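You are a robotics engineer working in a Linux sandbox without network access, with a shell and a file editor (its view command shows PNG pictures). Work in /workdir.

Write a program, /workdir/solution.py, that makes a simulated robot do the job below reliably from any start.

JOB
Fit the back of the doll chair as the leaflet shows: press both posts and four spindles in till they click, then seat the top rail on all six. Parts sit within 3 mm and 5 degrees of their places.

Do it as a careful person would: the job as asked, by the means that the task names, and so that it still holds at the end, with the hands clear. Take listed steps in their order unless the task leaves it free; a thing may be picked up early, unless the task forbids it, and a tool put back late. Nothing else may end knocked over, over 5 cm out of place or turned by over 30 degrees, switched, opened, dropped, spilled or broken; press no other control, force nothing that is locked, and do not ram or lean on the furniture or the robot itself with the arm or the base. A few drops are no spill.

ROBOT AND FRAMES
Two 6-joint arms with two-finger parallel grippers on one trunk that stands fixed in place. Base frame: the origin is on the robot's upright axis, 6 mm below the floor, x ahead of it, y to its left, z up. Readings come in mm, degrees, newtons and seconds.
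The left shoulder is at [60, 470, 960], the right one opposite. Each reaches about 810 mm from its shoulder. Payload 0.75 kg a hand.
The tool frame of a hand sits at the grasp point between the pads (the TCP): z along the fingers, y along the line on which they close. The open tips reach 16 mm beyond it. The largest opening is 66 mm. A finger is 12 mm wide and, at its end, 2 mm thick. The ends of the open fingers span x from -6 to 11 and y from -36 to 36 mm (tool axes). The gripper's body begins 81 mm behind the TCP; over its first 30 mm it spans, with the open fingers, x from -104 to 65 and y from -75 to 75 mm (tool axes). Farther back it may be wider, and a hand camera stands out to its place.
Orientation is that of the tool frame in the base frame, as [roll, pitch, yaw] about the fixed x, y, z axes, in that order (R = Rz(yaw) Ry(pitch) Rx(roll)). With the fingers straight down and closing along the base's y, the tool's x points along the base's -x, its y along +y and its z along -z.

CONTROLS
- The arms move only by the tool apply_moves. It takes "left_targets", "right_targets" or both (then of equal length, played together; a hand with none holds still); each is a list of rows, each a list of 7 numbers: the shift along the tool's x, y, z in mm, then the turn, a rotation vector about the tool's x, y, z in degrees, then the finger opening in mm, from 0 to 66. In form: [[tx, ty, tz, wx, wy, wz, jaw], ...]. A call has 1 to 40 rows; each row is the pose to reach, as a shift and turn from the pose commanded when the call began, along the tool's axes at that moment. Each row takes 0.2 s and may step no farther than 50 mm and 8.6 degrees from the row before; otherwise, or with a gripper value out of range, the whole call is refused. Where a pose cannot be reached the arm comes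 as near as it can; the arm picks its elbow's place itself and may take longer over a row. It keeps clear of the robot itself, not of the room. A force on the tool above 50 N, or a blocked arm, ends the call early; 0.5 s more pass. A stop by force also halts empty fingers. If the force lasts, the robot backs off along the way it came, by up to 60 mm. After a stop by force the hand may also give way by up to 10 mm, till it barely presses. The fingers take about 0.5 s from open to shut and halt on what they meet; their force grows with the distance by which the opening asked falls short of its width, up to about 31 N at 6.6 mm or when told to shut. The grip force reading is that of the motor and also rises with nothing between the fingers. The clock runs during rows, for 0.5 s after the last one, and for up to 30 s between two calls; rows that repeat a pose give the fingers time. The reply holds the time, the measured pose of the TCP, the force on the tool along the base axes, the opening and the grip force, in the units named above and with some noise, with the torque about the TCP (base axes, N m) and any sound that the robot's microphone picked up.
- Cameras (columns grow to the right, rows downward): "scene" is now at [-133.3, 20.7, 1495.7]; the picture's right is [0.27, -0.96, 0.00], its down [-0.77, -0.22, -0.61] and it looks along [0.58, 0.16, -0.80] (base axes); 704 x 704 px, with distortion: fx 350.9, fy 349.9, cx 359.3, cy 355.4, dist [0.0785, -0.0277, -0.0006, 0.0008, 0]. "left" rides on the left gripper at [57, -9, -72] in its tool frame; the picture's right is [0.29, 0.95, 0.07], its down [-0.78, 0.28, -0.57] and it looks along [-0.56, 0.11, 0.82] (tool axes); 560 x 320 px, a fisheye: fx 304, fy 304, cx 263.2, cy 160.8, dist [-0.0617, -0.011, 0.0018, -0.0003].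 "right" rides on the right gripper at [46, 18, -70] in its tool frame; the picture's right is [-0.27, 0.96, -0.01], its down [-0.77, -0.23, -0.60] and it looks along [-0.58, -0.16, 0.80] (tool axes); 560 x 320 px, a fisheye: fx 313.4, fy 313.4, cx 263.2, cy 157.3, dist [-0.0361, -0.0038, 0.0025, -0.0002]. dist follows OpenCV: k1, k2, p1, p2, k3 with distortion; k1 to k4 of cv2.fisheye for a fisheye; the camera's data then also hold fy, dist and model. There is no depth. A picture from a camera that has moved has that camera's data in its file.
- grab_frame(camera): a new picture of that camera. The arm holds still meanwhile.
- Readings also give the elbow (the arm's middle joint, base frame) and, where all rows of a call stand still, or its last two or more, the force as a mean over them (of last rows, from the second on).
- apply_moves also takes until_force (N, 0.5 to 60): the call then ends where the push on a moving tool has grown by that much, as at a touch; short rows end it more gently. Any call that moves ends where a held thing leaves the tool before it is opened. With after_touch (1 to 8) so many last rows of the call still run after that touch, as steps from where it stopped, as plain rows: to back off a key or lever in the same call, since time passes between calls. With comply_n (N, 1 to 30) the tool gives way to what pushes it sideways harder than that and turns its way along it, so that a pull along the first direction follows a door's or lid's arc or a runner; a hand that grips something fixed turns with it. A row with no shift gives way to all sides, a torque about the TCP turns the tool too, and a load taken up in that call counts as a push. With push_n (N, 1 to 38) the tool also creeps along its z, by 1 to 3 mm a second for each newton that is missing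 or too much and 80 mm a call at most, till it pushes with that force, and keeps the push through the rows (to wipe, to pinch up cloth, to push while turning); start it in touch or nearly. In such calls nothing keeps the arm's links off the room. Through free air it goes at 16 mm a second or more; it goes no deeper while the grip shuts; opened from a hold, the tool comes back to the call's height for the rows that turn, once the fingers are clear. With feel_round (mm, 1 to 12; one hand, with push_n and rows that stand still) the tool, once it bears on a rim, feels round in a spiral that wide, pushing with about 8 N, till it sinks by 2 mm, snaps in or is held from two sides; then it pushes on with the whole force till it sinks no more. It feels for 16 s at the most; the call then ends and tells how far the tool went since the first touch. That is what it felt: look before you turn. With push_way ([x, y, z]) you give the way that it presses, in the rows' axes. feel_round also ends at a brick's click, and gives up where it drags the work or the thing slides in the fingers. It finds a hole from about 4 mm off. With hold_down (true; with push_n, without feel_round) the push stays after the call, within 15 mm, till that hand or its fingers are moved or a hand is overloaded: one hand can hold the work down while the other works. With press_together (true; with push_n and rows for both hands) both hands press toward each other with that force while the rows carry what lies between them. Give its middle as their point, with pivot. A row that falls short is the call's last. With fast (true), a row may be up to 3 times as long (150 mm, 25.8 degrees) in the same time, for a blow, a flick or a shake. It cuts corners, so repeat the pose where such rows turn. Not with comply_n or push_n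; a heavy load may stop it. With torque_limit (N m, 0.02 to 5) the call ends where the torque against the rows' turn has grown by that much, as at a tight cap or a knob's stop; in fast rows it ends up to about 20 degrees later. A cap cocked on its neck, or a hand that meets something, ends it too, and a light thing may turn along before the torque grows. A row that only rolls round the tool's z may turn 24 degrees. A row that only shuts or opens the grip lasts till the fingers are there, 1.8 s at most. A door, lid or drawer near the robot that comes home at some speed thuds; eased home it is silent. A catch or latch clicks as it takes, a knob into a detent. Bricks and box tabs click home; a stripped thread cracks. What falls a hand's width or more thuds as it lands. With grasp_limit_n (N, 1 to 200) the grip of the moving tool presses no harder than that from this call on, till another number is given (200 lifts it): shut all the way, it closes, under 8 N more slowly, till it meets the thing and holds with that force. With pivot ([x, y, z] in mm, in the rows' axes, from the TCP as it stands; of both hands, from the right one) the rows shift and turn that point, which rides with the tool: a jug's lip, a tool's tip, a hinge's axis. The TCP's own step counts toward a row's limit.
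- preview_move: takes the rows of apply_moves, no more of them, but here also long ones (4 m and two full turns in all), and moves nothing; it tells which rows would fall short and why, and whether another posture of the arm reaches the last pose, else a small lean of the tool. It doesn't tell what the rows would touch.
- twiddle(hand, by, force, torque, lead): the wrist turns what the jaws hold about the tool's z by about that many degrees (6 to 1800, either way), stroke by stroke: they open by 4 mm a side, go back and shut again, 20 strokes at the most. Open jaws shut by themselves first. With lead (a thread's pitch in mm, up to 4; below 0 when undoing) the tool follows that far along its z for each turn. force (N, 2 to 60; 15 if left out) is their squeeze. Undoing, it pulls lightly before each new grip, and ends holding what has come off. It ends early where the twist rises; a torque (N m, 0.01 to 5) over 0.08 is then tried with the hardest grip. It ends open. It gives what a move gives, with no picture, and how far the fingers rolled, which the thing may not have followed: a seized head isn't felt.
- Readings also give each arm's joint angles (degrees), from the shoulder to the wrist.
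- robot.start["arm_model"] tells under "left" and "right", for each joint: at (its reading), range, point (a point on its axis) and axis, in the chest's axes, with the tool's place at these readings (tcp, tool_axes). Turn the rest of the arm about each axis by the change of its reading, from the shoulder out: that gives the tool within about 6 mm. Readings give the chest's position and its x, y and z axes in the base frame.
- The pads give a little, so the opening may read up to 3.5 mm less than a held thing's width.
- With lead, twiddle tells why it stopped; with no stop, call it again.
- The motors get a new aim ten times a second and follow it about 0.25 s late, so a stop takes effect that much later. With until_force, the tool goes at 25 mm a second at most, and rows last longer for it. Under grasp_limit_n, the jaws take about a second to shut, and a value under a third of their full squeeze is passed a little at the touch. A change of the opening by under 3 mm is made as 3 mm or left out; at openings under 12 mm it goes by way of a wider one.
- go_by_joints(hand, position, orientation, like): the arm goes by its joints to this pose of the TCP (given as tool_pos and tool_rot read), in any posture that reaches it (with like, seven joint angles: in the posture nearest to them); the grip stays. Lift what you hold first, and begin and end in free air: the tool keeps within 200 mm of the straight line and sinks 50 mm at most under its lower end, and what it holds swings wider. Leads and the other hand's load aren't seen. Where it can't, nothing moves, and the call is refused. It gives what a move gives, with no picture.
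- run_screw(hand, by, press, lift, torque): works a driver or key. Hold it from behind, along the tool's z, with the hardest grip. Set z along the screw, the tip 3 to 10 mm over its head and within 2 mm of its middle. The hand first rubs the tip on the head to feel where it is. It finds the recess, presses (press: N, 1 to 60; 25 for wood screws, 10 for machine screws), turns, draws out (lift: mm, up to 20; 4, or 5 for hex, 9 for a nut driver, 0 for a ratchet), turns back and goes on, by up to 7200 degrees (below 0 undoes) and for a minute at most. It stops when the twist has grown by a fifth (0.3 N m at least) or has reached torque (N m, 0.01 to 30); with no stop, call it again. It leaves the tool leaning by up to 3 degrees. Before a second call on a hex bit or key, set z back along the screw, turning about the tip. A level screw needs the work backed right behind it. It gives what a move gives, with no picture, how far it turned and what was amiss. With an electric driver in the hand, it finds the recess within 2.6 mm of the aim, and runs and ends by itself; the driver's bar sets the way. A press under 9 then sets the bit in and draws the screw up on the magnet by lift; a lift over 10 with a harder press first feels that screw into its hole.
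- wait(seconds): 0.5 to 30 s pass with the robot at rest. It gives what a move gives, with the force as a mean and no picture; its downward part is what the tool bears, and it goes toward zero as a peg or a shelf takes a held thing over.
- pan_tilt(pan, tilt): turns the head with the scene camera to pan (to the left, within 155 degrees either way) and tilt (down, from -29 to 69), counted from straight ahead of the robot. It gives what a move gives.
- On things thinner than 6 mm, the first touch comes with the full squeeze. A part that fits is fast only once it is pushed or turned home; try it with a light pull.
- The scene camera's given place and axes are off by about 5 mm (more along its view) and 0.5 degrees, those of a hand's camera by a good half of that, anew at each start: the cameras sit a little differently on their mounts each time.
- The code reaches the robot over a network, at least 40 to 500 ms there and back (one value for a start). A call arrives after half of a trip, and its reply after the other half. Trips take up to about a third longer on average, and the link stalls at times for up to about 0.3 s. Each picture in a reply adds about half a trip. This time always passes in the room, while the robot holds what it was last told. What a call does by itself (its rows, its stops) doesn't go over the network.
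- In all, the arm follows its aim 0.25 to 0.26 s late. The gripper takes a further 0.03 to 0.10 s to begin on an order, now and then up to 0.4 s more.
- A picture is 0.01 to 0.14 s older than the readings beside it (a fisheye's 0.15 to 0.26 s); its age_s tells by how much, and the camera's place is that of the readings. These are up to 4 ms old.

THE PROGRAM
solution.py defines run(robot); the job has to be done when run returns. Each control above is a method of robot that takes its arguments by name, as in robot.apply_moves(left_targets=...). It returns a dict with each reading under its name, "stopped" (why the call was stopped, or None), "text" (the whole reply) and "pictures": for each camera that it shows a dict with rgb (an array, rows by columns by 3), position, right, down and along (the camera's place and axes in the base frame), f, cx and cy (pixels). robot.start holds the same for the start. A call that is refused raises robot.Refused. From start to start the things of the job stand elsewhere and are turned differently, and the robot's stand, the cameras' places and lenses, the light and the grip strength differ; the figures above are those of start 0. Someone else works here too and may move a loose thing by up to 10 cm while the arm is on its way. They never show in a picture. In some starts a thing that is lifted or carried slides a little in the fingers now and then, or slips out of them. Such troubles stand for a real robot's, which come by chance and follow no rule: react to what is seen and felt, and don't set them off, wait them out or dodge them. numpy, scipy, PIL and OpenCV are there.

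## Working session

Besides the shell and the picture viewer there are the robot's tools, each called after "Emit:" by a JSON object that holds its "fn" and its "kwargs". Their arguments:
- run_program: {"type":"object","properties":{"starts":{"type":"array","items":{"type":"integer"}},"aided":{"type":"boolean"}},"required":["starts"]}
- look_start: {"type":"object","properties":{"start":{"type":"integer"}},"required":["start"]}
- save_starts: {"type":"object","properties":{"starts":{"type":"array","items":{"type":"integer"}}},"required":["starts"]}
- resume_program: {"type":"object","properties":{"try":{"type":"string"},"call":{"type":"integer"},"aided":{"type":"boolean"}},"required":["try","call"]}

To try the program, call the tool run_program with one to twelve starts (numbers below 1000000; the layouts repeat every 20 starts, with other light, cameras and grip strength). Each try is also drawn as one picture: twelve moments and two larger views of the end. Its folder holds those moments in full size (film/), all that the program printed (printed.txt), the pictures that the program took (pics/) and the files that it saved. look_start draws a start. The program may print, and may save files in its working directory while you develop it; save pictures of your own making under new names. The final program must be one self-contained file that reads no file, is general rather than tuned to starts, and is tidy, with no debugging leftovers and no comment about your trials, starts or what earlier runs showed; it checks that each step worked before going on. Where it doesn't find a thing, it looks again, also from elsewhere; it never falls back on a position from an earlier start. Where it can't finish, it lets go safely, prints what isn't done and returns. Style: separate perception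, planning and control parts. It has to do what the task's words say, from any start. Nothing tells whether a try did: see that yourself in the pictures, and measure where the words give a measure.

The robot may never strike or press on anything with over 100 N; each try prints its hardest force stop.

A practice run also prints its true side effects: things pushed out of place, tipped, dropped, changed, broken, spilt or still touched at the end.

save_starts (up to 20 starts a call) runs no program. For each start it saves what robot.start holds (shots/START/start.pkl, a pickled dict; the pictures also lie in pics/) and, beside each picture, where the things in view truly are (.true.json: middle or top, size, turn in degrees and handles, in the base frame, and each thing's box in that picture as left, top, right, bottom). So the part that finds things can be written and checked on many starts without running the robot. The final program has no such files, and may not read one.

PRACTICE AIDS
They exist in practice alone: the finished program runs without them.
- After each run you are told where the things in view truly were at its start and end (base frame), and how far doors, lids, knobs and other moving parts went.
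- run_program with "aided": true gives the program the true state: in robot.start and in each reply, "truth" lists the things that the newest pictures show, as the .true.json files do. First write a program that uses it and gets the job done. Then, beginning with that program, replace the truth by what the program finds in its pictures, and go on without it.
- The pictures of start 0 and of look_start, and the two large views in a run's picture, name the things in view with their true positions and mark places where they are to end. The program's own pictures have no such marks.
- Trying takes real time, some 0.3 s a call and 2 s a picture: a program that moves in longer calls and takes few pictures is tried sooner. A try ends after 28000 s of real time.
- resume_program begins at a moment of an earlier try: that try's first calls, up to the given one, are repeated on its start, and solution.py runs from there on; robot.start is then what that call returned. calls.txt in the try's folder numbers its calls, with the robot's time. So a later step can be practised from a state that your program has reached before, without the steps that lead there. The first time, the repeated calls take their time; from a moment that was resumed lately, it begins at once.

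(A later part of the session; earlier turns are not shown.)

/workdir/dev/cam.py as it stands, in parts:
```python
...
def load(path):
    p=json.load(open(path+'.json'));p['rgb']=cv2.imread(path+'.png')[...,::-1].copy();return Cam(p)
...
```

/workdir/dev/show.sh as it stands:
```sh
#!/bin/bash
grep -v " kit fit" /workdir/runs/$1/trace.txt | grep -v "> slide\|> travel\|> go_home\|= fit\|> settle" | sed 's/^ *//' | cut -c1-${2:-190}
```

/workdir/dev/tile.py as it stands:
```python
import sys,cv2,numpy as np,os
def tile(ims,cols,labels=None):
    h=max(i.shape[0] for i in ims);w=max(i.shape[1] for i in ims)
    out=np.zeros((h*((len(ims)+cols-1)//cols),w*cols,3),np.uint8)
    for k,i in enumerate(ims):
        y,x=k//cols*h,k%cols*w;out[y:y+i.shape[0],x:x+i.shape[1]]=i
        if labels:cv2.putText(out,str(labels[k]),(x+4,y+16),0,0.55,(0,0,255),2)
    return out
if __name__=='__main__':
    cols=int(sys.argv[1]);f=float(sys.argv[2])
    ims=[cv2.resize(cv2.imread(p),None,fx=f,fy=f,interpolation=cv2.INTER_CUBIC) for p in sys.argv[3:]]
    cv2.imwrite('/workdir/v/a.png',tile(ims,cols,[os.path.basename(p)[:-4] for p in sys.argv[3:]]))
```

```bash
cd /workdir && dev/show.sh 016_start11 260 | awk '/FAULT press /,/> approach/' | grep -v "^= \|> watch\|> measure" | sed 's/pinch//; s/(0\..s)//' | head -n 20; grep " kit " runs/016_start11/trace.txt | sed 's/^ *//' | awk 'NR%9==0' | cut -c1-140
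```

```text
FAULT press ('stop',)
#41 l 24 t 99.7 F [-2.0, 3.0, 2.7] gap 9.2 z 883.7 stopped in row 24 (left hand): the force on the tool passed its limit at 50 N (the readings are from after the stop); the commanded pose is now the measured one ['heard: snap', 'stops so far: 1, the hardest at
!! Trouble('stopped in row 24 (left hand): the force on the tool passed its limit at 50 N (the readings are from after the stop); the commanded pose is now the measured one')
> recover [#41 t100]
#42 l 3 t 101.0 F [-2.3, 2.61, 1.79] gap 9.2 z 883.7  ['stops so far: 1, the hardest at 50 N']
#43 l 2 t 102.3 F [-1.38, 0.93, -0.41] gap 13.3 z 882.9  ['stops so far: 1, the hardest at 50 N']
> back_off left [#43 t102]
#44 l 13 t 105.6 F [17.0, -19.9, -12.5] gap 17.9 z 901.4  ['stops so far: 1, the hardest at 50 N']
#45 l 0 t 106.5 F [18.2, -18.8, -14.2] gap 17.9 z 902.1  ['stops so far: 1, the hardest at 50 N']
#46 r 3 t 107.8 F [0.78, 6.81, -2.99] gap 66.0 z 951.4  ['stops so far: 1, the hardest at 50 N']
> advance post 1,post 2 [#46 t108]
> review [#46 t108]
#47 scene check 7 fit 256/275 s16.3
> spot_loose_parts [#47 t108]
#47 scene check 1 fit 69/75 s1.6
> approach Step(post 1,h5,left,z108 y1 d50 c0.0) [#47 t108]
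#27 right kit fit 407/423 s5.3 board [429.6  92.6 876.2] 2.4 1.0119 chair [ 0.3 -0.1  0.1] err [ 2.2 -0.6  1.2] (0.6s)
#87 left kit fit 286/317 s3.2 board [429.1  92.8 876.3] 2.4 1.0111 chair [ 0.1  0.  -0.1] err [ 1.6 -0.2  0.3] (0.1s)
#123 left kit fit 317/326 s7.5 board [429.2  92.5 875.9] 2.5 1.0116 chair [-0.3 -0.1 -0.2] err [ 1.3 -0.6 -0.1] (0.4s)
#167 left kit fit 315/341 s7.0 board [429.3  92.4 875.8] 2.5 1.0114 chair [-0.   0.3 -0. ] err [ 1.7 -0.4 -0.2] (0.4s)
#201 left kit fit 39/40 s1.0 board [429.2  92.  875.6] 2.6 1.0116 chair [-0.1  0.3 -0.1] err [ 1.5 -0.8 -0.4] (0.1s)
#249 left kit None board [429.3  91.9 875.6] 2.6 1.0115 chair [-0.1  0.2 -0.1] err [ 1.6 -1.  -1.4] (0.0s)
#294 left kit fit 155/183 s13.9 board [431.5  87.1 875.7] 1.9 1.0116 chair [-0.1 -0.  -0. ] err [ 3.8 -5.  -3.3] (0.4s)
#328 left kit fit 62/65 s0.6 board [429.2  89.8 875.8] 2.6 1.0111 chair [ 0. -0. -0.] err [ 1.6 -2.3 -3.2] (0.2s)
#362 right kit fit 169/191 s14.4 board [430.   85.2 875.5] 2.2 1.0116 chair [ 0.  -0.2  0. ] err [ 2.4 -7.  -5.5] (0.4s)
```

```bash
cd /workdir/runs/016_start0 && python - <<'EOF'
import cv2,sys
sys.path.insert(0,'/workdir/dev')
from tile import tile
a=cv2.imread('p150.png')[150:470,130:690]
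b=cv2.imread('../016_start7/'+sorted(f for f in __import__('os').listdir('../016_start7') if f.startswith('p0') and cv2.imread('../016_start7/'+f).shape[0]>400)[3])[150:470,130:690]
ims=[a,cv2.imread('p153.png')[::-1,::-1],cv2.resize(cv2.imread('o155_right.jpg'),(560,320)),b]
cv2.imwrite('/workdir/v/a.png',tile(ims,2))
EOF
cd /workdir; dev/show.sh 016_start7 160 | awk '/FAULT/,/not to be seen/' | grep -v "^#[0-9]* [lr] " | sed 's/pinch//; s/(0\..s)//' | head -n 70;  dev/show.sh 016_start11 200 | awk '/FAULT bring/,/> enter/' | grep -v "^= \|> watch\|> measure" | sed 's/pinch//; s/(0\..s)//' | head -n 50
```

```text
FAULT enter ('drop',)
> enter left h5 [ 53.7 -64.8   0. ] [#25 t61]
> measure left h5 [ 53.7 -64.8   0. ] [#25 t61]
#26 left kit None board [443.2  70.5 865.4] 8.8 0.9824 chair [ 0.5 -0.2  0.1] err [ 1.2 -1.9 -2.6] 
#26 left post 1 False err [-89.6  41.9 179.8] tilt 0.2/92  z55.7 y0.2 d0.2 dip 55.5 0.7 miss [[-0.5, 0.3, 20.6]] lean [0.2 0.2] doubt 1.54 
> watch right post 1 .. [#26 t61]
= True
#28 right post 1 False err [-88.   42.7 180.1] tilt 0.2/92  z55.7 y0.2 d0.2 dip 55.5 0.6 miss [[-0.7, 0.5, 20.8]] lean [0.2 0.2] doubt 1.49 
= False
> watch right post 1 .. [#28 t68]
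= True
#30 right post 1 False err [-89.5  42.1 181.4] tilt 0.3/92  z55.7 y0.2 d0.2 dip 55.5 0.7 miss [[-0.4, 0.3, 20.7]] lean [0.2 0.2] doubt 1.46 
= False
> watch right post 1 .. [#30 t74]
= True
#32 right post 1 False err [-89.4  42.3 181.5] tilt 0.3/92  z55.7 y0.2 d0.2 dip 55.5 0.7 miss [[-0.5, 0.3, 20.7]] lean [0.2 0.2] doubt 1.44 
= False
> watch right post 1 .. [#32 t80]
= True
#34 right post 1 False err [-89.6  42.2 181.6] tilt 0.3/92  z55.7 y0.2 d0.2 dip 55.5 0.7 miss [[-0.3, 0.3, 20.7]] lean [0.2 0.2] doubt 1.44 
= False
!! Trouble('post 1 has left the fingers')
> recover [#35 t89]
> advance post 1,post 2 [#38 t92]
> review [#38 t92]
#39 scene check 6 fit 371/400 s5.6
> spot_loose_parts [#39 t92]
> find_part post 1 [443.3, 70.6, 867.1] 450 [#39 t92]
= False
#39 scene check 1 fit 75/84 s0.2
> locate post 1 [#39 t92]
> make_way [#39 t92]
= True
= True
> find_part post 1 [443.3, 70.6, 867.1] 600 [#42 t104]
= False
> find_part post 1 [443.3, 70.6, 867.1] 600 [#44 t106]
= False
> peer_at [401.8, 273.0, 761.6] [#44 t106]
= True
= left
> inspect left post 1 [401.8, 273.0, 761.6] 220 [#46 t112]
> find_part post 1 [401.8, 273.0, 761.6] 220 [#47 t112]
= False
= False
> peer_at [463.8, -124.9, 761.8] [#47 t112]
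= True
= True
= right
> inspect right post 1 [463.8, -124.9, 761.8] 220 [#49 t121]
> find_part post 1 [463.8, -124.9, 761.8] 220 [#50 t121]
= False
= False
> peer_at [307.2, 49.4, 761.2] [#50 t121]
= True
= True
= left
> inspect left post 1 [307.2, 49.4, 761.2] 220 [#52 t131]
> find_part post 1 [307.2, 49.4, 761.2] 220 [#53 t131]
= False
= False
> peer_at [550.0, 87.3, 761.5] [#53 t131]
= True
= left
> inspect left post 1 [550.0, 87.3, 761.5] 220 [#54 t136]
> find_part post 1 [550.0, 87.3, 761.5] 220 [#55 t136]
= False
= False
> peer_at [213.9, 263.7, 761.6] [#55 t136]
= True
FAULT bring ('drop',)
#305 l 2 t 607.5 F [-0.82, -0.02, -7.75] gap 32.2 z 842.8  ['stops so far: 1, the hardest at 50 N']
#306 l 2 t 608.7 F [-0.92, -0.39, -8.13] gap 32.2 z 842.8  ['stops so far: 1, the hardest at 50 N']
#307 l 2 t 610.0 F [-0.93, -0.55, -7.95] gap 0.0 z 843.3  ['stops so far: 1, the hardest at 50 N']
> bring left C [53.7  0.  93.9] [#307 t610]
#308 l 23 t 615.5 F [-18.2, 12.4, -8.7] gap 0.0 z 1048.6  ['stops so far: 1, the hardest at 50 N']
!! Trouble('top rail has left the fingers')
> recover [#308 t616]
#309 l 3 t 616.8 F [-5.92, 4.18, -4.63] gap 0.0 z 1048.3  ['stops so far: 1, the hardest at 50 N']
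#310 l 2 t 618.1 F [5.15, -2.88, 1.74] gap 3.9 z 1048.2  ['stops so far: 1, the hardest at 50 N']
#311 r 3 t 619.4 F [-3.7, 0.03, -4.54] gap 66.0 z 1111.0  ['stops so far: 1, the hardest at 50 N']
> advance top rail [#311 t619]
> review [#311 t619]
#312 scene check 7 fit 337/407 s5.5
> spot_loose_parts [#312 t619]
> find_part top rail [428.8, 88.7, 875.7] 450 [#312 t619]
> locate top rail [#312 t619]
> peer_at [458.1, 315.0, 786.5] [#312 t619]
#313 l 2 t 622.0 F [8.81, -5.49, 4.36] gap 66.0 z 1048.2  ['stops so far: 1, the hardest at 50 N']
#314 l 27 t 628.2 F [9.5, -5.2, 0.0] gap 66.0 z 918.8  ['stops so far: 1, the hardest at 50 N']
> inspect left top rail [458.1, 315.0, 786.5] 40 [#314 t628]
> find_part top rail [458.1, 315.0, 786.5] 40 [#315 t628]
> peer_at [457.5, 316.1, 786.4] [#315 t628]
#316 l 15 t 634.0 F [-6.3, 9.9, -4.2] gap 66.0 z 975.9  ['stops so far: 1, the hardest at 50 N']
#317 left top rail fit 145/148 s0.6 err [ 1.6 -3.2 -2.6] tilt 1.1/0 miss [[-22.7, 222.5, -204.6], [-17.5, 222.6, -203.9]] lean [1.1 0.3] doubt 2.78 
> approach Step(top rail,C,left,z27 y0 d66 c2.3) [#317 t634]
#318 l 2 t 636.3 F [-4.06, 6.17, -2.39] gap 46.0 z 975.9  ['stops so far: 1, the hardest at 50 N']
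#319 l 25 t 642.0 F [-4.9, 1.2, 2.9] gap 46.0 z 870.1  ['stops so far: 1, the hardest at 50 N']
#320 left top rail fit 104/107 s3.4 err [ 1.9 -3.2 -3.6] tilt 0.3/0 miss [[-22.7, 222.7, -205.0], [-16.4, 222.8, -205.5]] lean [ 0.2 -0.2] doubt 0.80 
#321 l 11 t 645.7 F [3.8, 0.6, 5.5] gap 46.0 z 812.0  ['stops so far: 1, the hardest at 50 N']
#322 left kit None board [430.4  86.8 875.8] 1.6 1.0111 chair [ 0. -0. -0.] err [ 2.8 -5.2 -3.2] 
#322 left top rail fit 146/156 s3.1 err [ 1.9 -3.1 -3.2] tilt 0.2/0 miss [[-22.7, 222.7, -204.6], [-16.4, 222.9, -205.1]] lean [ 0.  -0.2] doubt 0.75 
#323 l 5 t 647.9 F [3.6, 0.5, 4.0] gap 46.0 z 803.1  ['stops so far: 1, the hardest at 50 N']
> pick_up left top rail [#323 t648]
#324 l 2 t 649.2 F [3.41, 0.3, 4.22] gap 18.4 z 802.9  ['stops so far: 1, the hardest at 50 N']
#325 l 11 t 652.1 F [-0.9, 0.8, -9.2] gap 18.4 z 839.3  ['stops so far: 1, the hardest at 50 N']
#326 left kit None board [430.5  86.9 875.8] 1.6 1.0110 chair [ 0. -0. -0.] err [ 2.9 -5.2 -3.2] 
#326 left top rail fit 115/140 s0.2 err [ 2.7 -2.5 -3.2] tilt 1.1/0  z27.0 y0.1 d-1.7 dip 66.8 0.9 miss [[-23.8, 224.1, -169.8], [-18.2, 224.2, -168.9]] lean [1.  0.5] doubt 3.26 
> deliver left C [#326 t652]
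> bring left C [53.7  0.  93.9] [#326 t652]
#327 l 23 t 658.1 F [-18.1, 11.9, -7.9] gap 18.4 z 1047.1  ['stops so far: 1, the hardest at 50 N']
#328 left top rail fit 91/134 s0.0 err [ 2.5 -1.9 -1.8] tilt 0.3/1  z27.0 y0.1 d-1.9 dip 66.9 0.9 miss [[1.8, 12.8, 39.0], [-0.3, 12.8, 38.5]] lean [-0.2 -0.3] doubt 2.78 
#329 l 7 t 660.9 F [3.8, -1.7, 6.6] gap 18.4 z 1026.8  ['stops so far: 1, the hardest at 50 N']
> enter left C [53.7  0.  93.9] [#329 t661]
```

View /workdir/v/a.png

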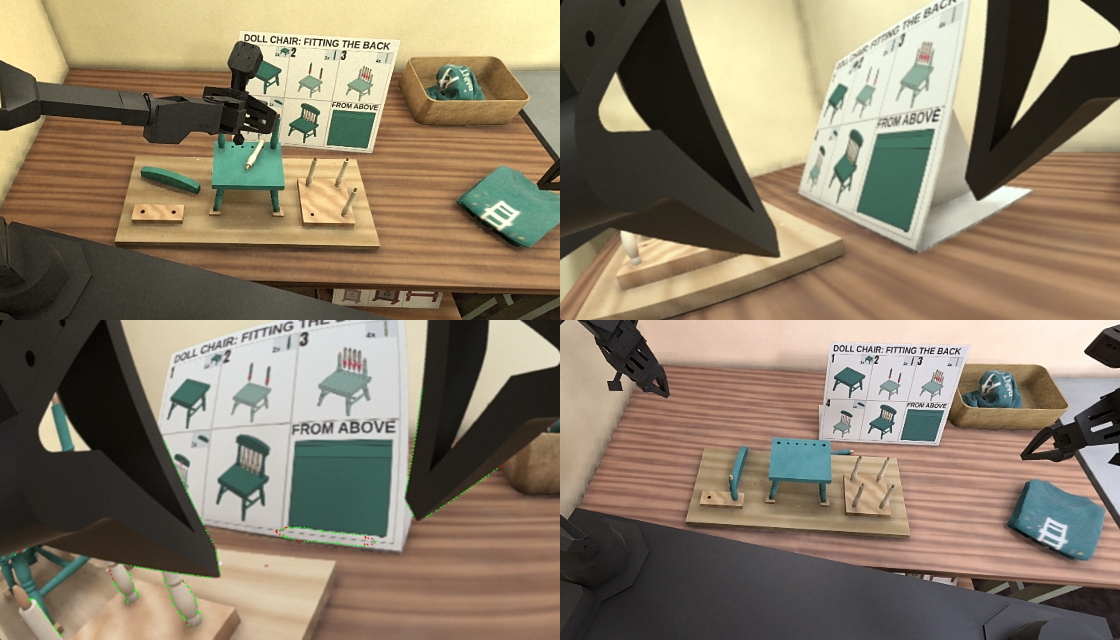

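```bash
cd /workdir && sed "s/\['stops so far: 1, the hardest at 50 N'\]//; s/, 'stops so far.*//" runs/016_start11/trace.txt | awk '/#249 /,/#290 /' | grep -v "> travel\|> go_home\|= fit\|> settle\|= True\|> watch\|> measure" | sed 's/^ *//; s/pinch//; s/(0\..s)//' | cut -c1-165
```

```text
#249 left kit None board [429.3  91.9 875.6] 2.6 1.0115 chair [-0.1  0.2 -0.1] err [ 1.6 -1.  -1.4] 
#249 left spindle 4 fit 70/77 s0.8 err [ 0.8 -0.1  1.6] tilt 0.2/0 
> slide left [ 439.6 -140.3  877.5] 1.8 [#249 t504]
#250 l 13 t 507.8 F [-7.6, 14.8, 4.7] gap 35.6 z 876.7  
#251 left kit None board [429.3  92.  875.6] 2.6 1.0115 chair [-0.1  0.2 -0.1] err [ 1.6 -0.9 -1.4] 
#251 left spindle 4 fit 126/129 s1.6 err [ 1.  -0.2  1.6] tilt 0.2/0 
> slide left [ 444.9 -145.1  873.5] [#251 t508]
#252 l 7 t 510.4 F [-7.5, 15.8, 5.4] gap 35.6 z 871.8  
#253 l 2 t 511.5 F [-7.6, 15.0, 5.0] gap 35.6 z 870.4  
> pick_up left spindle 4 [#253 t512]
#254 l 2 t 512.8 F [-4.53, 7.99, 4.79] gap 11.3 z 871.2  
> slide left [ 445.3 -145.5  912.3] 0.8 [#254 t513]
#255 l 9 t 515.3 F [0.7, -2.4, -6.7] gap 11.3 z 902.0  
#256 left kit None board [429.4  91.9 875.6] 2.6 1.0115 chair [-0.1  0.2 -0.1] err [ 1.7 -1.  -1.4] 
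#256 left spindle 4 fit 82/83 s1.5 err [ 1.4 -0.7  1.8] tilt 0.2/0  z83.0 y0.0 d-0.5 dip 30.3 0.4 miss [[0.6, 0.0, 31.7]] lean [0.2 0.1] doubt 2.83 
> deliver left h1 [#256 t515]
> bring left h1 [53.7 36.9  0. ] [#256 t515]
#257 l 23 t 521.1 F [6.7, -11.5, -4.0] gap 11.3 z 992.5  
#258 left kit fit 379/383 s8.0 board [429.4  91.6 875.7] 2.6 1.0115 chair [-0.1 -0.1 -0.1] err [ 1.7 -1.6 -1.3] 
#258 left spindle 4 fit 72/84 s0.7 err [1.8 0.1 1. ] tilt 0.6/0  z82.8 y0.0 d-0.4 dip 30.1 0.4 miss [[-60.1, 0.3, 31.4]] lean [0.5 0.3] doubt 2.35 
> slide left [478.  130.9 984.7] [#258 t521]
#259 l 11 t 525.0 F [-7.8, 9.1, 0.2] gap 11.3 z 977.3  
> enter left h1 [53.7 36.9  0. ] [#259 t525]
#260 left kit fit 400/408 s2.7 board [429.5  91.5 875.7] 2.6 1.0115 chair [-0.1 -0.1 -0.1] err [ 1.8 -1.6 -1.3] 
#260 left spindle 4 fit 78/84 s0.7 err [1.8 0.1 0.4] tilt 0.6/1  z82.7 y0.0 d-0.4 dip 29.9 0.4 miss [[-1.8, -0.6, 16.0]] lean [ 0.5 -0.3] doubt 2.05 
#261 r 23 t 531.5 F [-10.9, -10.2, -0.1] gap 66.0 z 968.1  
#262 right kit fit 339/365 s2.6 board [429.5  91.5 875.7] 2.6 1.0115 chair [-0.  -0.1 -0.1] err [ 1.9 -1.6 -1.3] 
#262 right spindle 4 fit 38/38 s0.9 err [2.  0.4 0.2] tilt 0.4/1  z82.9 y0.0 d-0.6 dip 30.1 0.4 miss [[-1.4, -0.4, 15.8]] lean [ 0.2 -0.3] doubt 0.48 
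> slide left [478.4 131.  979.7] 0.5 [#262 t532]
#263 l 3 t 533.7 F [0.6, -2.4, 4.9] gap 11.3 z 975.2  
#264 l 2 t 534.9 F [-8.4, 9.2, 0.9] gap 11.3 z 975.6  
#265 right kit fit 339/371 s1.3 board [429.6  91.5 875.7] 2.6 1.0116 chair [-0.  -0.1 -0.1] err [ 1.9 -1.6 -1.3] 
#265 right spindle 4 fit 37/37 s0.9 err [ 2.3 -0.4  0.3] tilt 0.3/1  z83.0 y-0.0 d-0.7 dip 30.2 0.4 miss [[0.3, -0.4, 14.0]] lean [-0.2 -0.1] doubt 0.42 
#266 l 7 t 537.9 F [-5.5, 8.0, 1.6] gap 11.3 z 966.9  
SINK left 8.2 [-0.3  0.3 -8.7] [-0.05  1.1  -0.27  0.22 -0.01 -0.04]
> slide left [478.6 131.  967. ] 0.3 [#266 t538]
#267 l 5 t 539.6 F [3.4, -4.9, 1.9] gap 11.3 z 965.4  
#268 right kit fit 338/369 s1.5 board [429.6  91.5 875.6] 2.6 1.0116 chair [-0.  -0.1 -0.1] err [ 2.  -1.6 -1.4] 
#268 right spindle 4 fit 36/36 s0.4 err [ 1.8 -0.5  0.7] tilt 0.6/1  z83.2 y0.0 d-0.6 dip 29.5 0.2 miss [[-0.0, -0.5, 3.5]] lean [ 0.6 -0.1] doubt 1.03 
> press left [478.4 130.9 965.2] 11 [#268 t540]
#269 l 3 t 541.7 F [5.01, -6.54, 0.5] gap 11.3 z 964.3  
#270 l 3 t 543.1 F [-0.9, 2.32, 10.86] gap 11.3 z 963.4  
#271 l 3 t 544.4 F [1.65, -4.03, 5.28] gap 11.3 z 963.4  
#272 l 3 t 545.7 F [0.62, -0.24, 8.27] gap 11.3 z 963.4  
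#273 l 3 t 547.0 F [1.15, -1.64, 0.45] gap 11.3 z 963.6  
> let_go left h1 [53.7 36.9  0. ] [#273 t547]
#274 l 2 t 548.1 F [1.57, -2.53, -1.17] gap 16.1 z 963.6  
> secure left spindle 4 [#274 t548]
> press_on_shoulder left spindle 4 [#274 t548]
> slide left [472.  130.5 989.3] 0.6 [#274 t548]
#275 l 9 t 550.6 F [2.7, -0.6, -7.2] gap 16.1 z 985.8  
#276 l 2 t 551.9 F [1.91, -1.14, -3.01] gap 5.8 z 986.3  
> press left [472.  130.5 984.8] 43 [#276 t552]
#277 l 3 t 553.2 F [0.82, -2.54, 7.37] gap 5.8 z 985.8  
#278 l 3 t 554.6 F [-4.54, 5.29, 9.3] gap 5.8 z 985.7  
#279 l 3 t 555.9 F [5.93, -10.64, 6.43] gap 5.8 z 985.9  
#280 l 3 t 557.2 F [-5.06, 6.65, 12.25] gap 5.8 z 985.7  
#281 l 3 t 558.5 F [5.9, -8.38, 11.79] gap 5.8 z 985.7  
#282 l 3 t 559.8 F [2.56, -6.22, 12.64] gap 5.8 z 985.7  
#283 l 3 t 561.1 F [1.84, -3.12, 14.56] gap 5.8 z 984.9  
#284 l 3 t 562.4 F [-4.81, 6.88, 15.6] gap 5.8 z 983.5  ['heard: snap'
#285 l 3 t 563.7 F [2.47, -1.62, 0.95] gap 5.8 z 983.6  
#286 l 2 t 565.0 F [3.52, -4.53, -0.83] gap 15.6 z 983.7  
> back_off left [#286 t565]
> slide left [ 423.8  126.2 1013.3] 1.5 [#286 t565]
#287 l 11 t 568.0 F [8.3, -11.1, -2.6] gap 15.6 z 1009.5  
> advance top rail [#287 t568]
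> review [#287 t568]
#288 scene check 7 fit 140/156 s5.4
> spot_loose_parts [#288 t568]
#288 scene check 1 None
> locate top rail [#288 t568]
> peer_at [458.4, 312.0, 786.4] [#288 t568]
#289 r 23 t 573.8 F [8.4, 4.3, 3.8] gap 66.0 z 1110.8  
#290 l 2 t 575.3 F [7.28, -11.92, -2.22] gap 65.8 z 1009.4  
```

```bash
cd /workdir && sed "s/\['stops so far: 1, the hardest at 50 N'\]//; s/, 'stops so far.*//" runs/016_start11/trace.txt | awk '/#290 /,/#300 /' | grep -v "> go_home\|= fit\|> settle\|= True\|> watch\|> measure" | sed 's/^ *//; s/pinch//; s/(0\..s)//' | cut -c1-165; python - <<'EOF'
import pickle
L=pickle.load(open('/workdir/runs/016_start11/log.pkl','rb'))
for e in L:
    if e[1]=='grab_frame' and 262<=e[0]<=300:
        t=e[3].get('truth') or [];t=t['things'] if isinstance(t,dict) else t
        print(e[0],[(x['centre'],x.get('tilt'),x.get('yaw')) for x in t if x['name']=='doll chair'])
EOF
cd runs/016_start11; ls o29[0-9]*; python - <<'EOF'
import cv2,sys
sys.path.insert(0,'/workdir/dev')
from tile import tile
ims=[cv2.resize(cv2.imread(f)[230:390,230:510],None,fx=2,fy=2) for f in('p288.png','p312.png')]+[cv2.imread(f)[::-1,::-1] for f in('p292.png','p294.png')]
cv2.imwrite('/workdir/v/a.png',tile(ims,2))
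EOF
```

```text
#290 l 2 t 575.3 F [7.28, -11.92, -2.22] gap 65.8 z 1009.4  
> travel left .. [#290 t575]
#291 l 20 t 580.1 F [10.6, -5.3, -0.1] gap 65.8 z 919.0  
= left
> inspect left top rail [458.4, 312.0, 786.4] 40 [#291 t580]
#292 left kit fit 34/40 s1.9 board [431.7  84.1 875.6] 1.8 1.0116 chair [ 0.  -0.1 -0.1] err [ 4.1 -8.1 -3.4] 
> find_part top rail [458.4, 312.0, 786.4] 40 [#292 t580]
> peer_at [458.9, 314.0, 786.3] [#292 t580]
> travel left .. [#292 t580]
#293 l 15 t 585.8 F [-4.7, 8.1, -4.0] gap 65.8 z 973.9  
= left
#294 left kit fit 155/183 s13.9 board [431.5  87.1 875.7] 1.9 1.0116 chair [-0.1 -0.  -0. ] err [ 3.8 -5.  -3.3] 
#294 left top rail fit 150/156 s0.6 err [ 3.1 -2.7 -2.9] tilt 1.2/0 miss [[-21.4, 220.5, -204.4], [-15.6, 220.6, -204.5]] lean [1.2 0. ] doubt 3.10 
> approach Step(top rail,C,left,z27 y0 d66 c2.3) [#294 t586]
#295 l 2 t 588.2 F [-5.28, 7.94, -4.18] gap 45.8 z 974.4  
> travel left .. [#295 t588]
#296 l 25 t 593.9 F [-11.0, 0.8, 1.0] gap 45.8 z 869.8  
#297 left kit fit 115/148 s32.0 board [427.9  91.6 875.8] 1.2 1.0115 chair [-0.  0. -0.] err [ 0.3 -0.4 -3.2] 
#297 left top rail fit 108/111 s2.2 err [ 2.2 -0.8 -2.6] tilt 0.6/0 miss [[-21.8, 220.2, -204.0], [-15.5, 220.4, -204.3]] lean [ 0.6 -0.1] doubt 0.87 
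> slide left [459.2 316.8 805.8] 1.8 [#297 t594]
#298 l 11 t 597.5 F [-0.3, 1.0, 4.2] gap 45.8 z 810.9  
#299 left kit None board [428.3  89.7 875.8] 1.3 1.0115 chair [-0.  0. -0.] err [ 0.6 -2.4 -3.2] 
#299 left top rail fit 211/217 s4.5 err [ 2.6 -1.8 -3.1] tilt 0.7/0 miss [[-21.5, 220.1, -204.8], [-15.4, 220.3, -204.5]] lean [0.7 0.1] doubt 0.84 
> slide left [459.8 312.6 798. ] [#299 t598]
#300 l 7 t 600.1 F [-9.5, 2.8, 4.2] gap 45.8 z 804.4  
262 [([426.0, 93.0, 821.0], 1, -87.0)]
265 [([426.0, 93.0, 821.0], 1, -87.0)]
268 [([426.0, 93.0, 821.0], 1, -87.0)]
288 [([426.0, 92.0, 822.0], 1, -87.0)]
292 [([426.0, 92.0, 822.0], 1, -87.0)]
294 [([426.0, 92.0, 822.0], 1, -87.0)]
297 [([426.0, 92.0, 822.0], 1, -87.0)]
299 [([426.0, 92.0, 822.0], 1, -87.0)]
o292_left.jpg
o294_left.jpg
o297_left.jpg
o299_left.jpg
```

View /workdir/v/a.png

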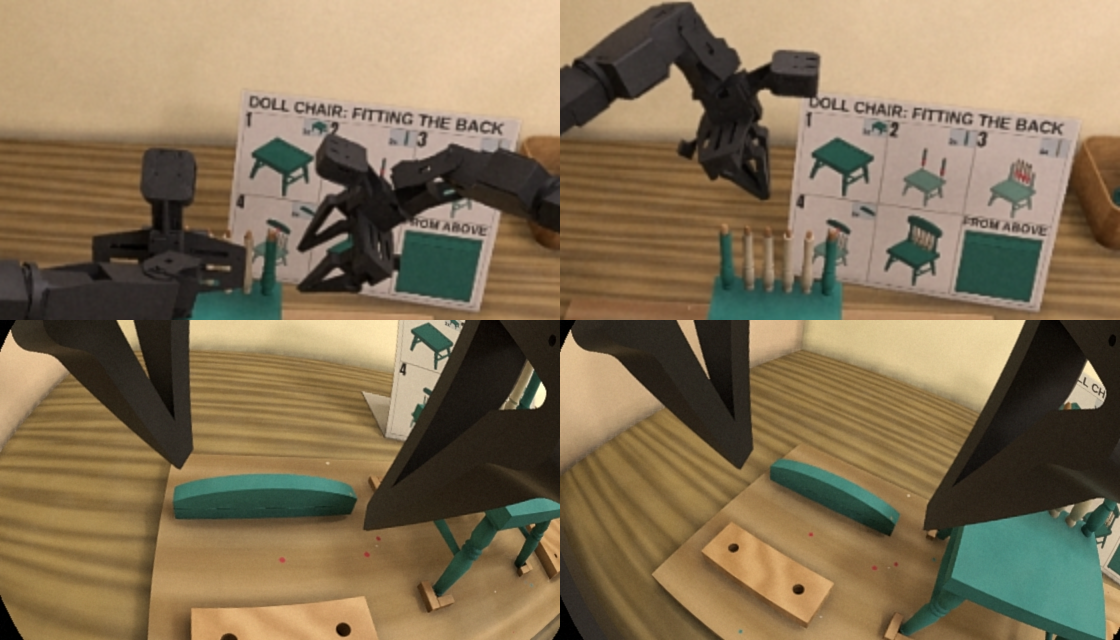

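```bash
cd /workdir && python - <<'EOF'
import pickle
for run in ('016_start11','016_start8'):
  L=pickle.load(open(f'/workdir/runs/{run}/log.pkl','rb'));last=None;T=0
  for e in L:
    if e[1] in('apply_moves',):T=e[3]['t']
    if e[1]=='grab_frame':
        t=e[3].get('truth') or [];t=t['things'] if isinstance(t,dict) else t
        s=[(x['centre'],x.get('tilt'),x.get('yaw'),x['foot_top_z']) for x in t if x['name']=='doll chair']
        if s and s!=last:print(e[0],T,s);last=s
EOF
```

```text
3 0 [([426.0, 93.0, 820.0], 0, -87.0, [766.0, 875.0])]
18 46.5 [([426.0, 93.0, 821.0], 0, -87.0, [766.0, 875.0])]
74 154.6 [([426.0, 93.0, 821.0], 0, -87.0, [766.0, 876.0])]
245 491.5 [([426.0, 93.0, 821.0], 1, -87.0, [766.0, 877.0])]
288 568.0 [([426.0, 92.0, 822.0], 1, -87.0, [766.0, 879.0])]
326 652.1 [([426.0, 92.0, 822.0], 2, -87.0, [766.0, 879.0])]
346 696.0 [([426.0, 92.0, 823.0], 2, -87.0, [766.0, 879.0])]
349 701.3 [([426.0, 92.0, 823.0], 2, -87.0, [766.0, 881.0])]
3 0 [([454.0, 156.0, 817.0], 0, -81.0, [764.0, 869.0])]
34 85.2 [([454.0, 156.0, 817.0], 0, -81.0, [764.0, 870.0])]
```

```bash
cd /workdir && sed "s/\['stops so far: 1, the hardest at 50 N'\]//; s/, 'stops so far.*//" runs/016_start11/trace.txt | awk '/#212 /,/#246 /' | grep -v "> travel\|> go_home\|= fit\|> settle\|= True\|> watch\|> measure\| kit \|> slide" | sed 's/^ *//; s/pinch//; s/(0\..s)//' | cut -c1-165; ls runs/016_start11/film; cd runs/016_start11;  python - <<'EOF'
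import cv2,sys
sys.path.insert(0,'/workdir/dev')
from tile import tile
ims=[cv2.resize(cv2.imread(f)[345:465,295:425],None,fx=4,fy=4,interpolation=cv2.INTER_CUBIC) for f in('p003.png','p312.png')]
cv2.imwrite('/workdir/v/a.png',tile(ims,2))
EOF
```

```text
#212 r 26 t 442.4 F [-0.7, -10.0, 2.4] gap 66.0 z 954.2  
#213 right spindle 2 fit 48/51 s1.9 err [1.4 0.3 0.2] tilt 1.1/1  z56.6 y0.1 d-1.0 dip 38.6 0.8 miss [[0.7, 1.1, 16.0]] lean [-1.1  0.3] doubt 0.60 
#214 r 25 t 449.6 F [-14.7, -11.9, -4.1] gap 66.0 z 1004.9  
#215 right spindle 2 fit 44/46 s0.5 err [1.5 0.3 0.2] tilt 1.2/1  z56.6 y0.1 d-0.9 dip 38.7 0.6 miss [[0.9, 1.2, 16.0]] lean [-1.2  0.2] doubt 0.47 
#216 l 7 t 452.5 F [-7.7, 7.5, -0.1] gap 12.4 z 949.5  
#217 l 2 t 453.6 F [-1.3, 1.0, -6.2] gap 12.4 z 951.3  
#218 l 2 t 454.7 F [9.7, -9.6, -4.5] gap 12.4 z 951.3  
#219 l 2 t 455.8 F [9.1, -11.3, -3.8] gap 12.4 z 950.5  
#220 l 2 t 456.9 F [-1.4, 0.7, -3.5] gap 12.4 z 951.9  
#221 l 2 t 458.1 F [2.2, -3.0, -1.7] gap 12.4 z 952.0  
#222 l 2 t 459.2 F [2.2, 0.4, 4.7] gap 12.4 z 950.0  
#223 right spindle 2 fit 47/47 s0.3 err [2.1 0.4 0.7] tilt 0.2/0  z56.7 y0.1 d-1.0 dip 38.7 0.6 miss [[0.1, 0.3, 13.5]] lean [0.1 0.2] doubt 0.52 
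#224 l 5 t 461.7 F [-2.7, 4.9, 2.9] gap 12.4 z 940.4  
SINK left 7.7 [-2.2  1.2 -9.6] [0.1  0.88 0.17 0.03 0.04 0.09]
#225 l 7 t 463.8 F [0.2, -2.0, 5.2] gap 12.4 z 937.7  
#226 right spindle 2 fit 41/42 s0.6 err [1.3 0.1 0.3] tilt 1.0/1  z56.5 y0.1 d-1.0 dip 39.5 0.4 miss [[0.4, 0.5, 1.3]] lean [-0.9 -0.2] doubt 0.76 
> press left [480.6 107.5 938.8] 11 [#226 t464]
#227 l 3 t 465.8 F [-7.53, 8.22, 6.69] gap 12.4 z 937.1  
#228 l 3 t 467.1 F [2.87, -2.94, 8.93] gap 12.4 z 937.0  
#229 l 3 t 468.4 F [1.72, -3.1, 12.29] gap 12.4 z 937.0  
#230 l 3 t 469.8 F [0.5, 0.08, -0.03] gap 12.4 z 937.2  
> let_go left h2 [53.7 12.3  0. ] [#230 t470]
#231 l 2 t 471.1 F [2.26, -1.8, -0.42] gap 16.3 z 937.2  
> secure left spindle 2 [#231 t471]
> press_on_shoulder left spindle 2 [#231 t471]
#232 l 13 t 474.4 F [1.4, 0.4, -7.3] gap 16.3 z 987.0  
#233 l 2 t 475.5 F [-8.1, 10.3, -1.6] gap 16.3 z 987.9  
#234 l 2 t 476.8 F [-7.86, 9.79, -0.23] gap 5.8 z 988.3  
> press left [475.8 109.1 986.5] 43 [#234 t477]
#235 l 3 t 478.1 F [0.48, -1.68, 9.92] gap 5.8 z 987.7  
#236 l 3 t 479.4 F [6.57, -8.86, 7.85] gap 5.8 z 987.6  
#237 l 3 t 480.7 F [-2.94, 1.6, 10.88] gap 5.8 z 987.7  
#238 l 3 t 482.0 F [-2.64, 2.45, 13.79] gap 5.8 z 987.6  
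#239 l 3 t 483.3 F [-6.31, 6.29, 13.69] gap 5.8 z 985.4  
#240 l 3 t 484.6 F [1.62, -2.61, 17.13] gap 5.8 z 985.4  
#241 l 3 t 486.0 F [3.2, -6.07, 20.58] gap 5.8 z 984.1  ['heard: snap'
#242 l 3 t 487.3 F [-0.22, 1.56, 0.28] gap 5.8 z 984.2  
#243 l 2 t 488.6 F [-2.18, 3.63, -2.88] gap 16.8 z 983.9  
> back_off left [#243 t489]
#244 l 11 t 491.5 F [8.8, -10.4, -1.5] gap 16.8 z 1018.2  
> advance spindle 4 [#244 t492]
> review [#244 t492]
#245 scene check 7 fit 255/281 s5.5
> spot_loose_parts [#245 t492]
#245 scene check 1 fit 109/114 s1.1
> approach Step(spindle 4,h1,left,z83 y0 d30 c9.7) [#245 t492]
#246 r 25 t 498.1 F [3.8, 1.5, -1.0] gap 66.0 z 1109.0  
00_0s.png
01_42s.png
02_82s.png
03_116s.png
04_148s.png
05_208s.png
06_260s.png
07_360s.png
08_442s.png
09_568s.png
10_652s.png
11_737s.png
```

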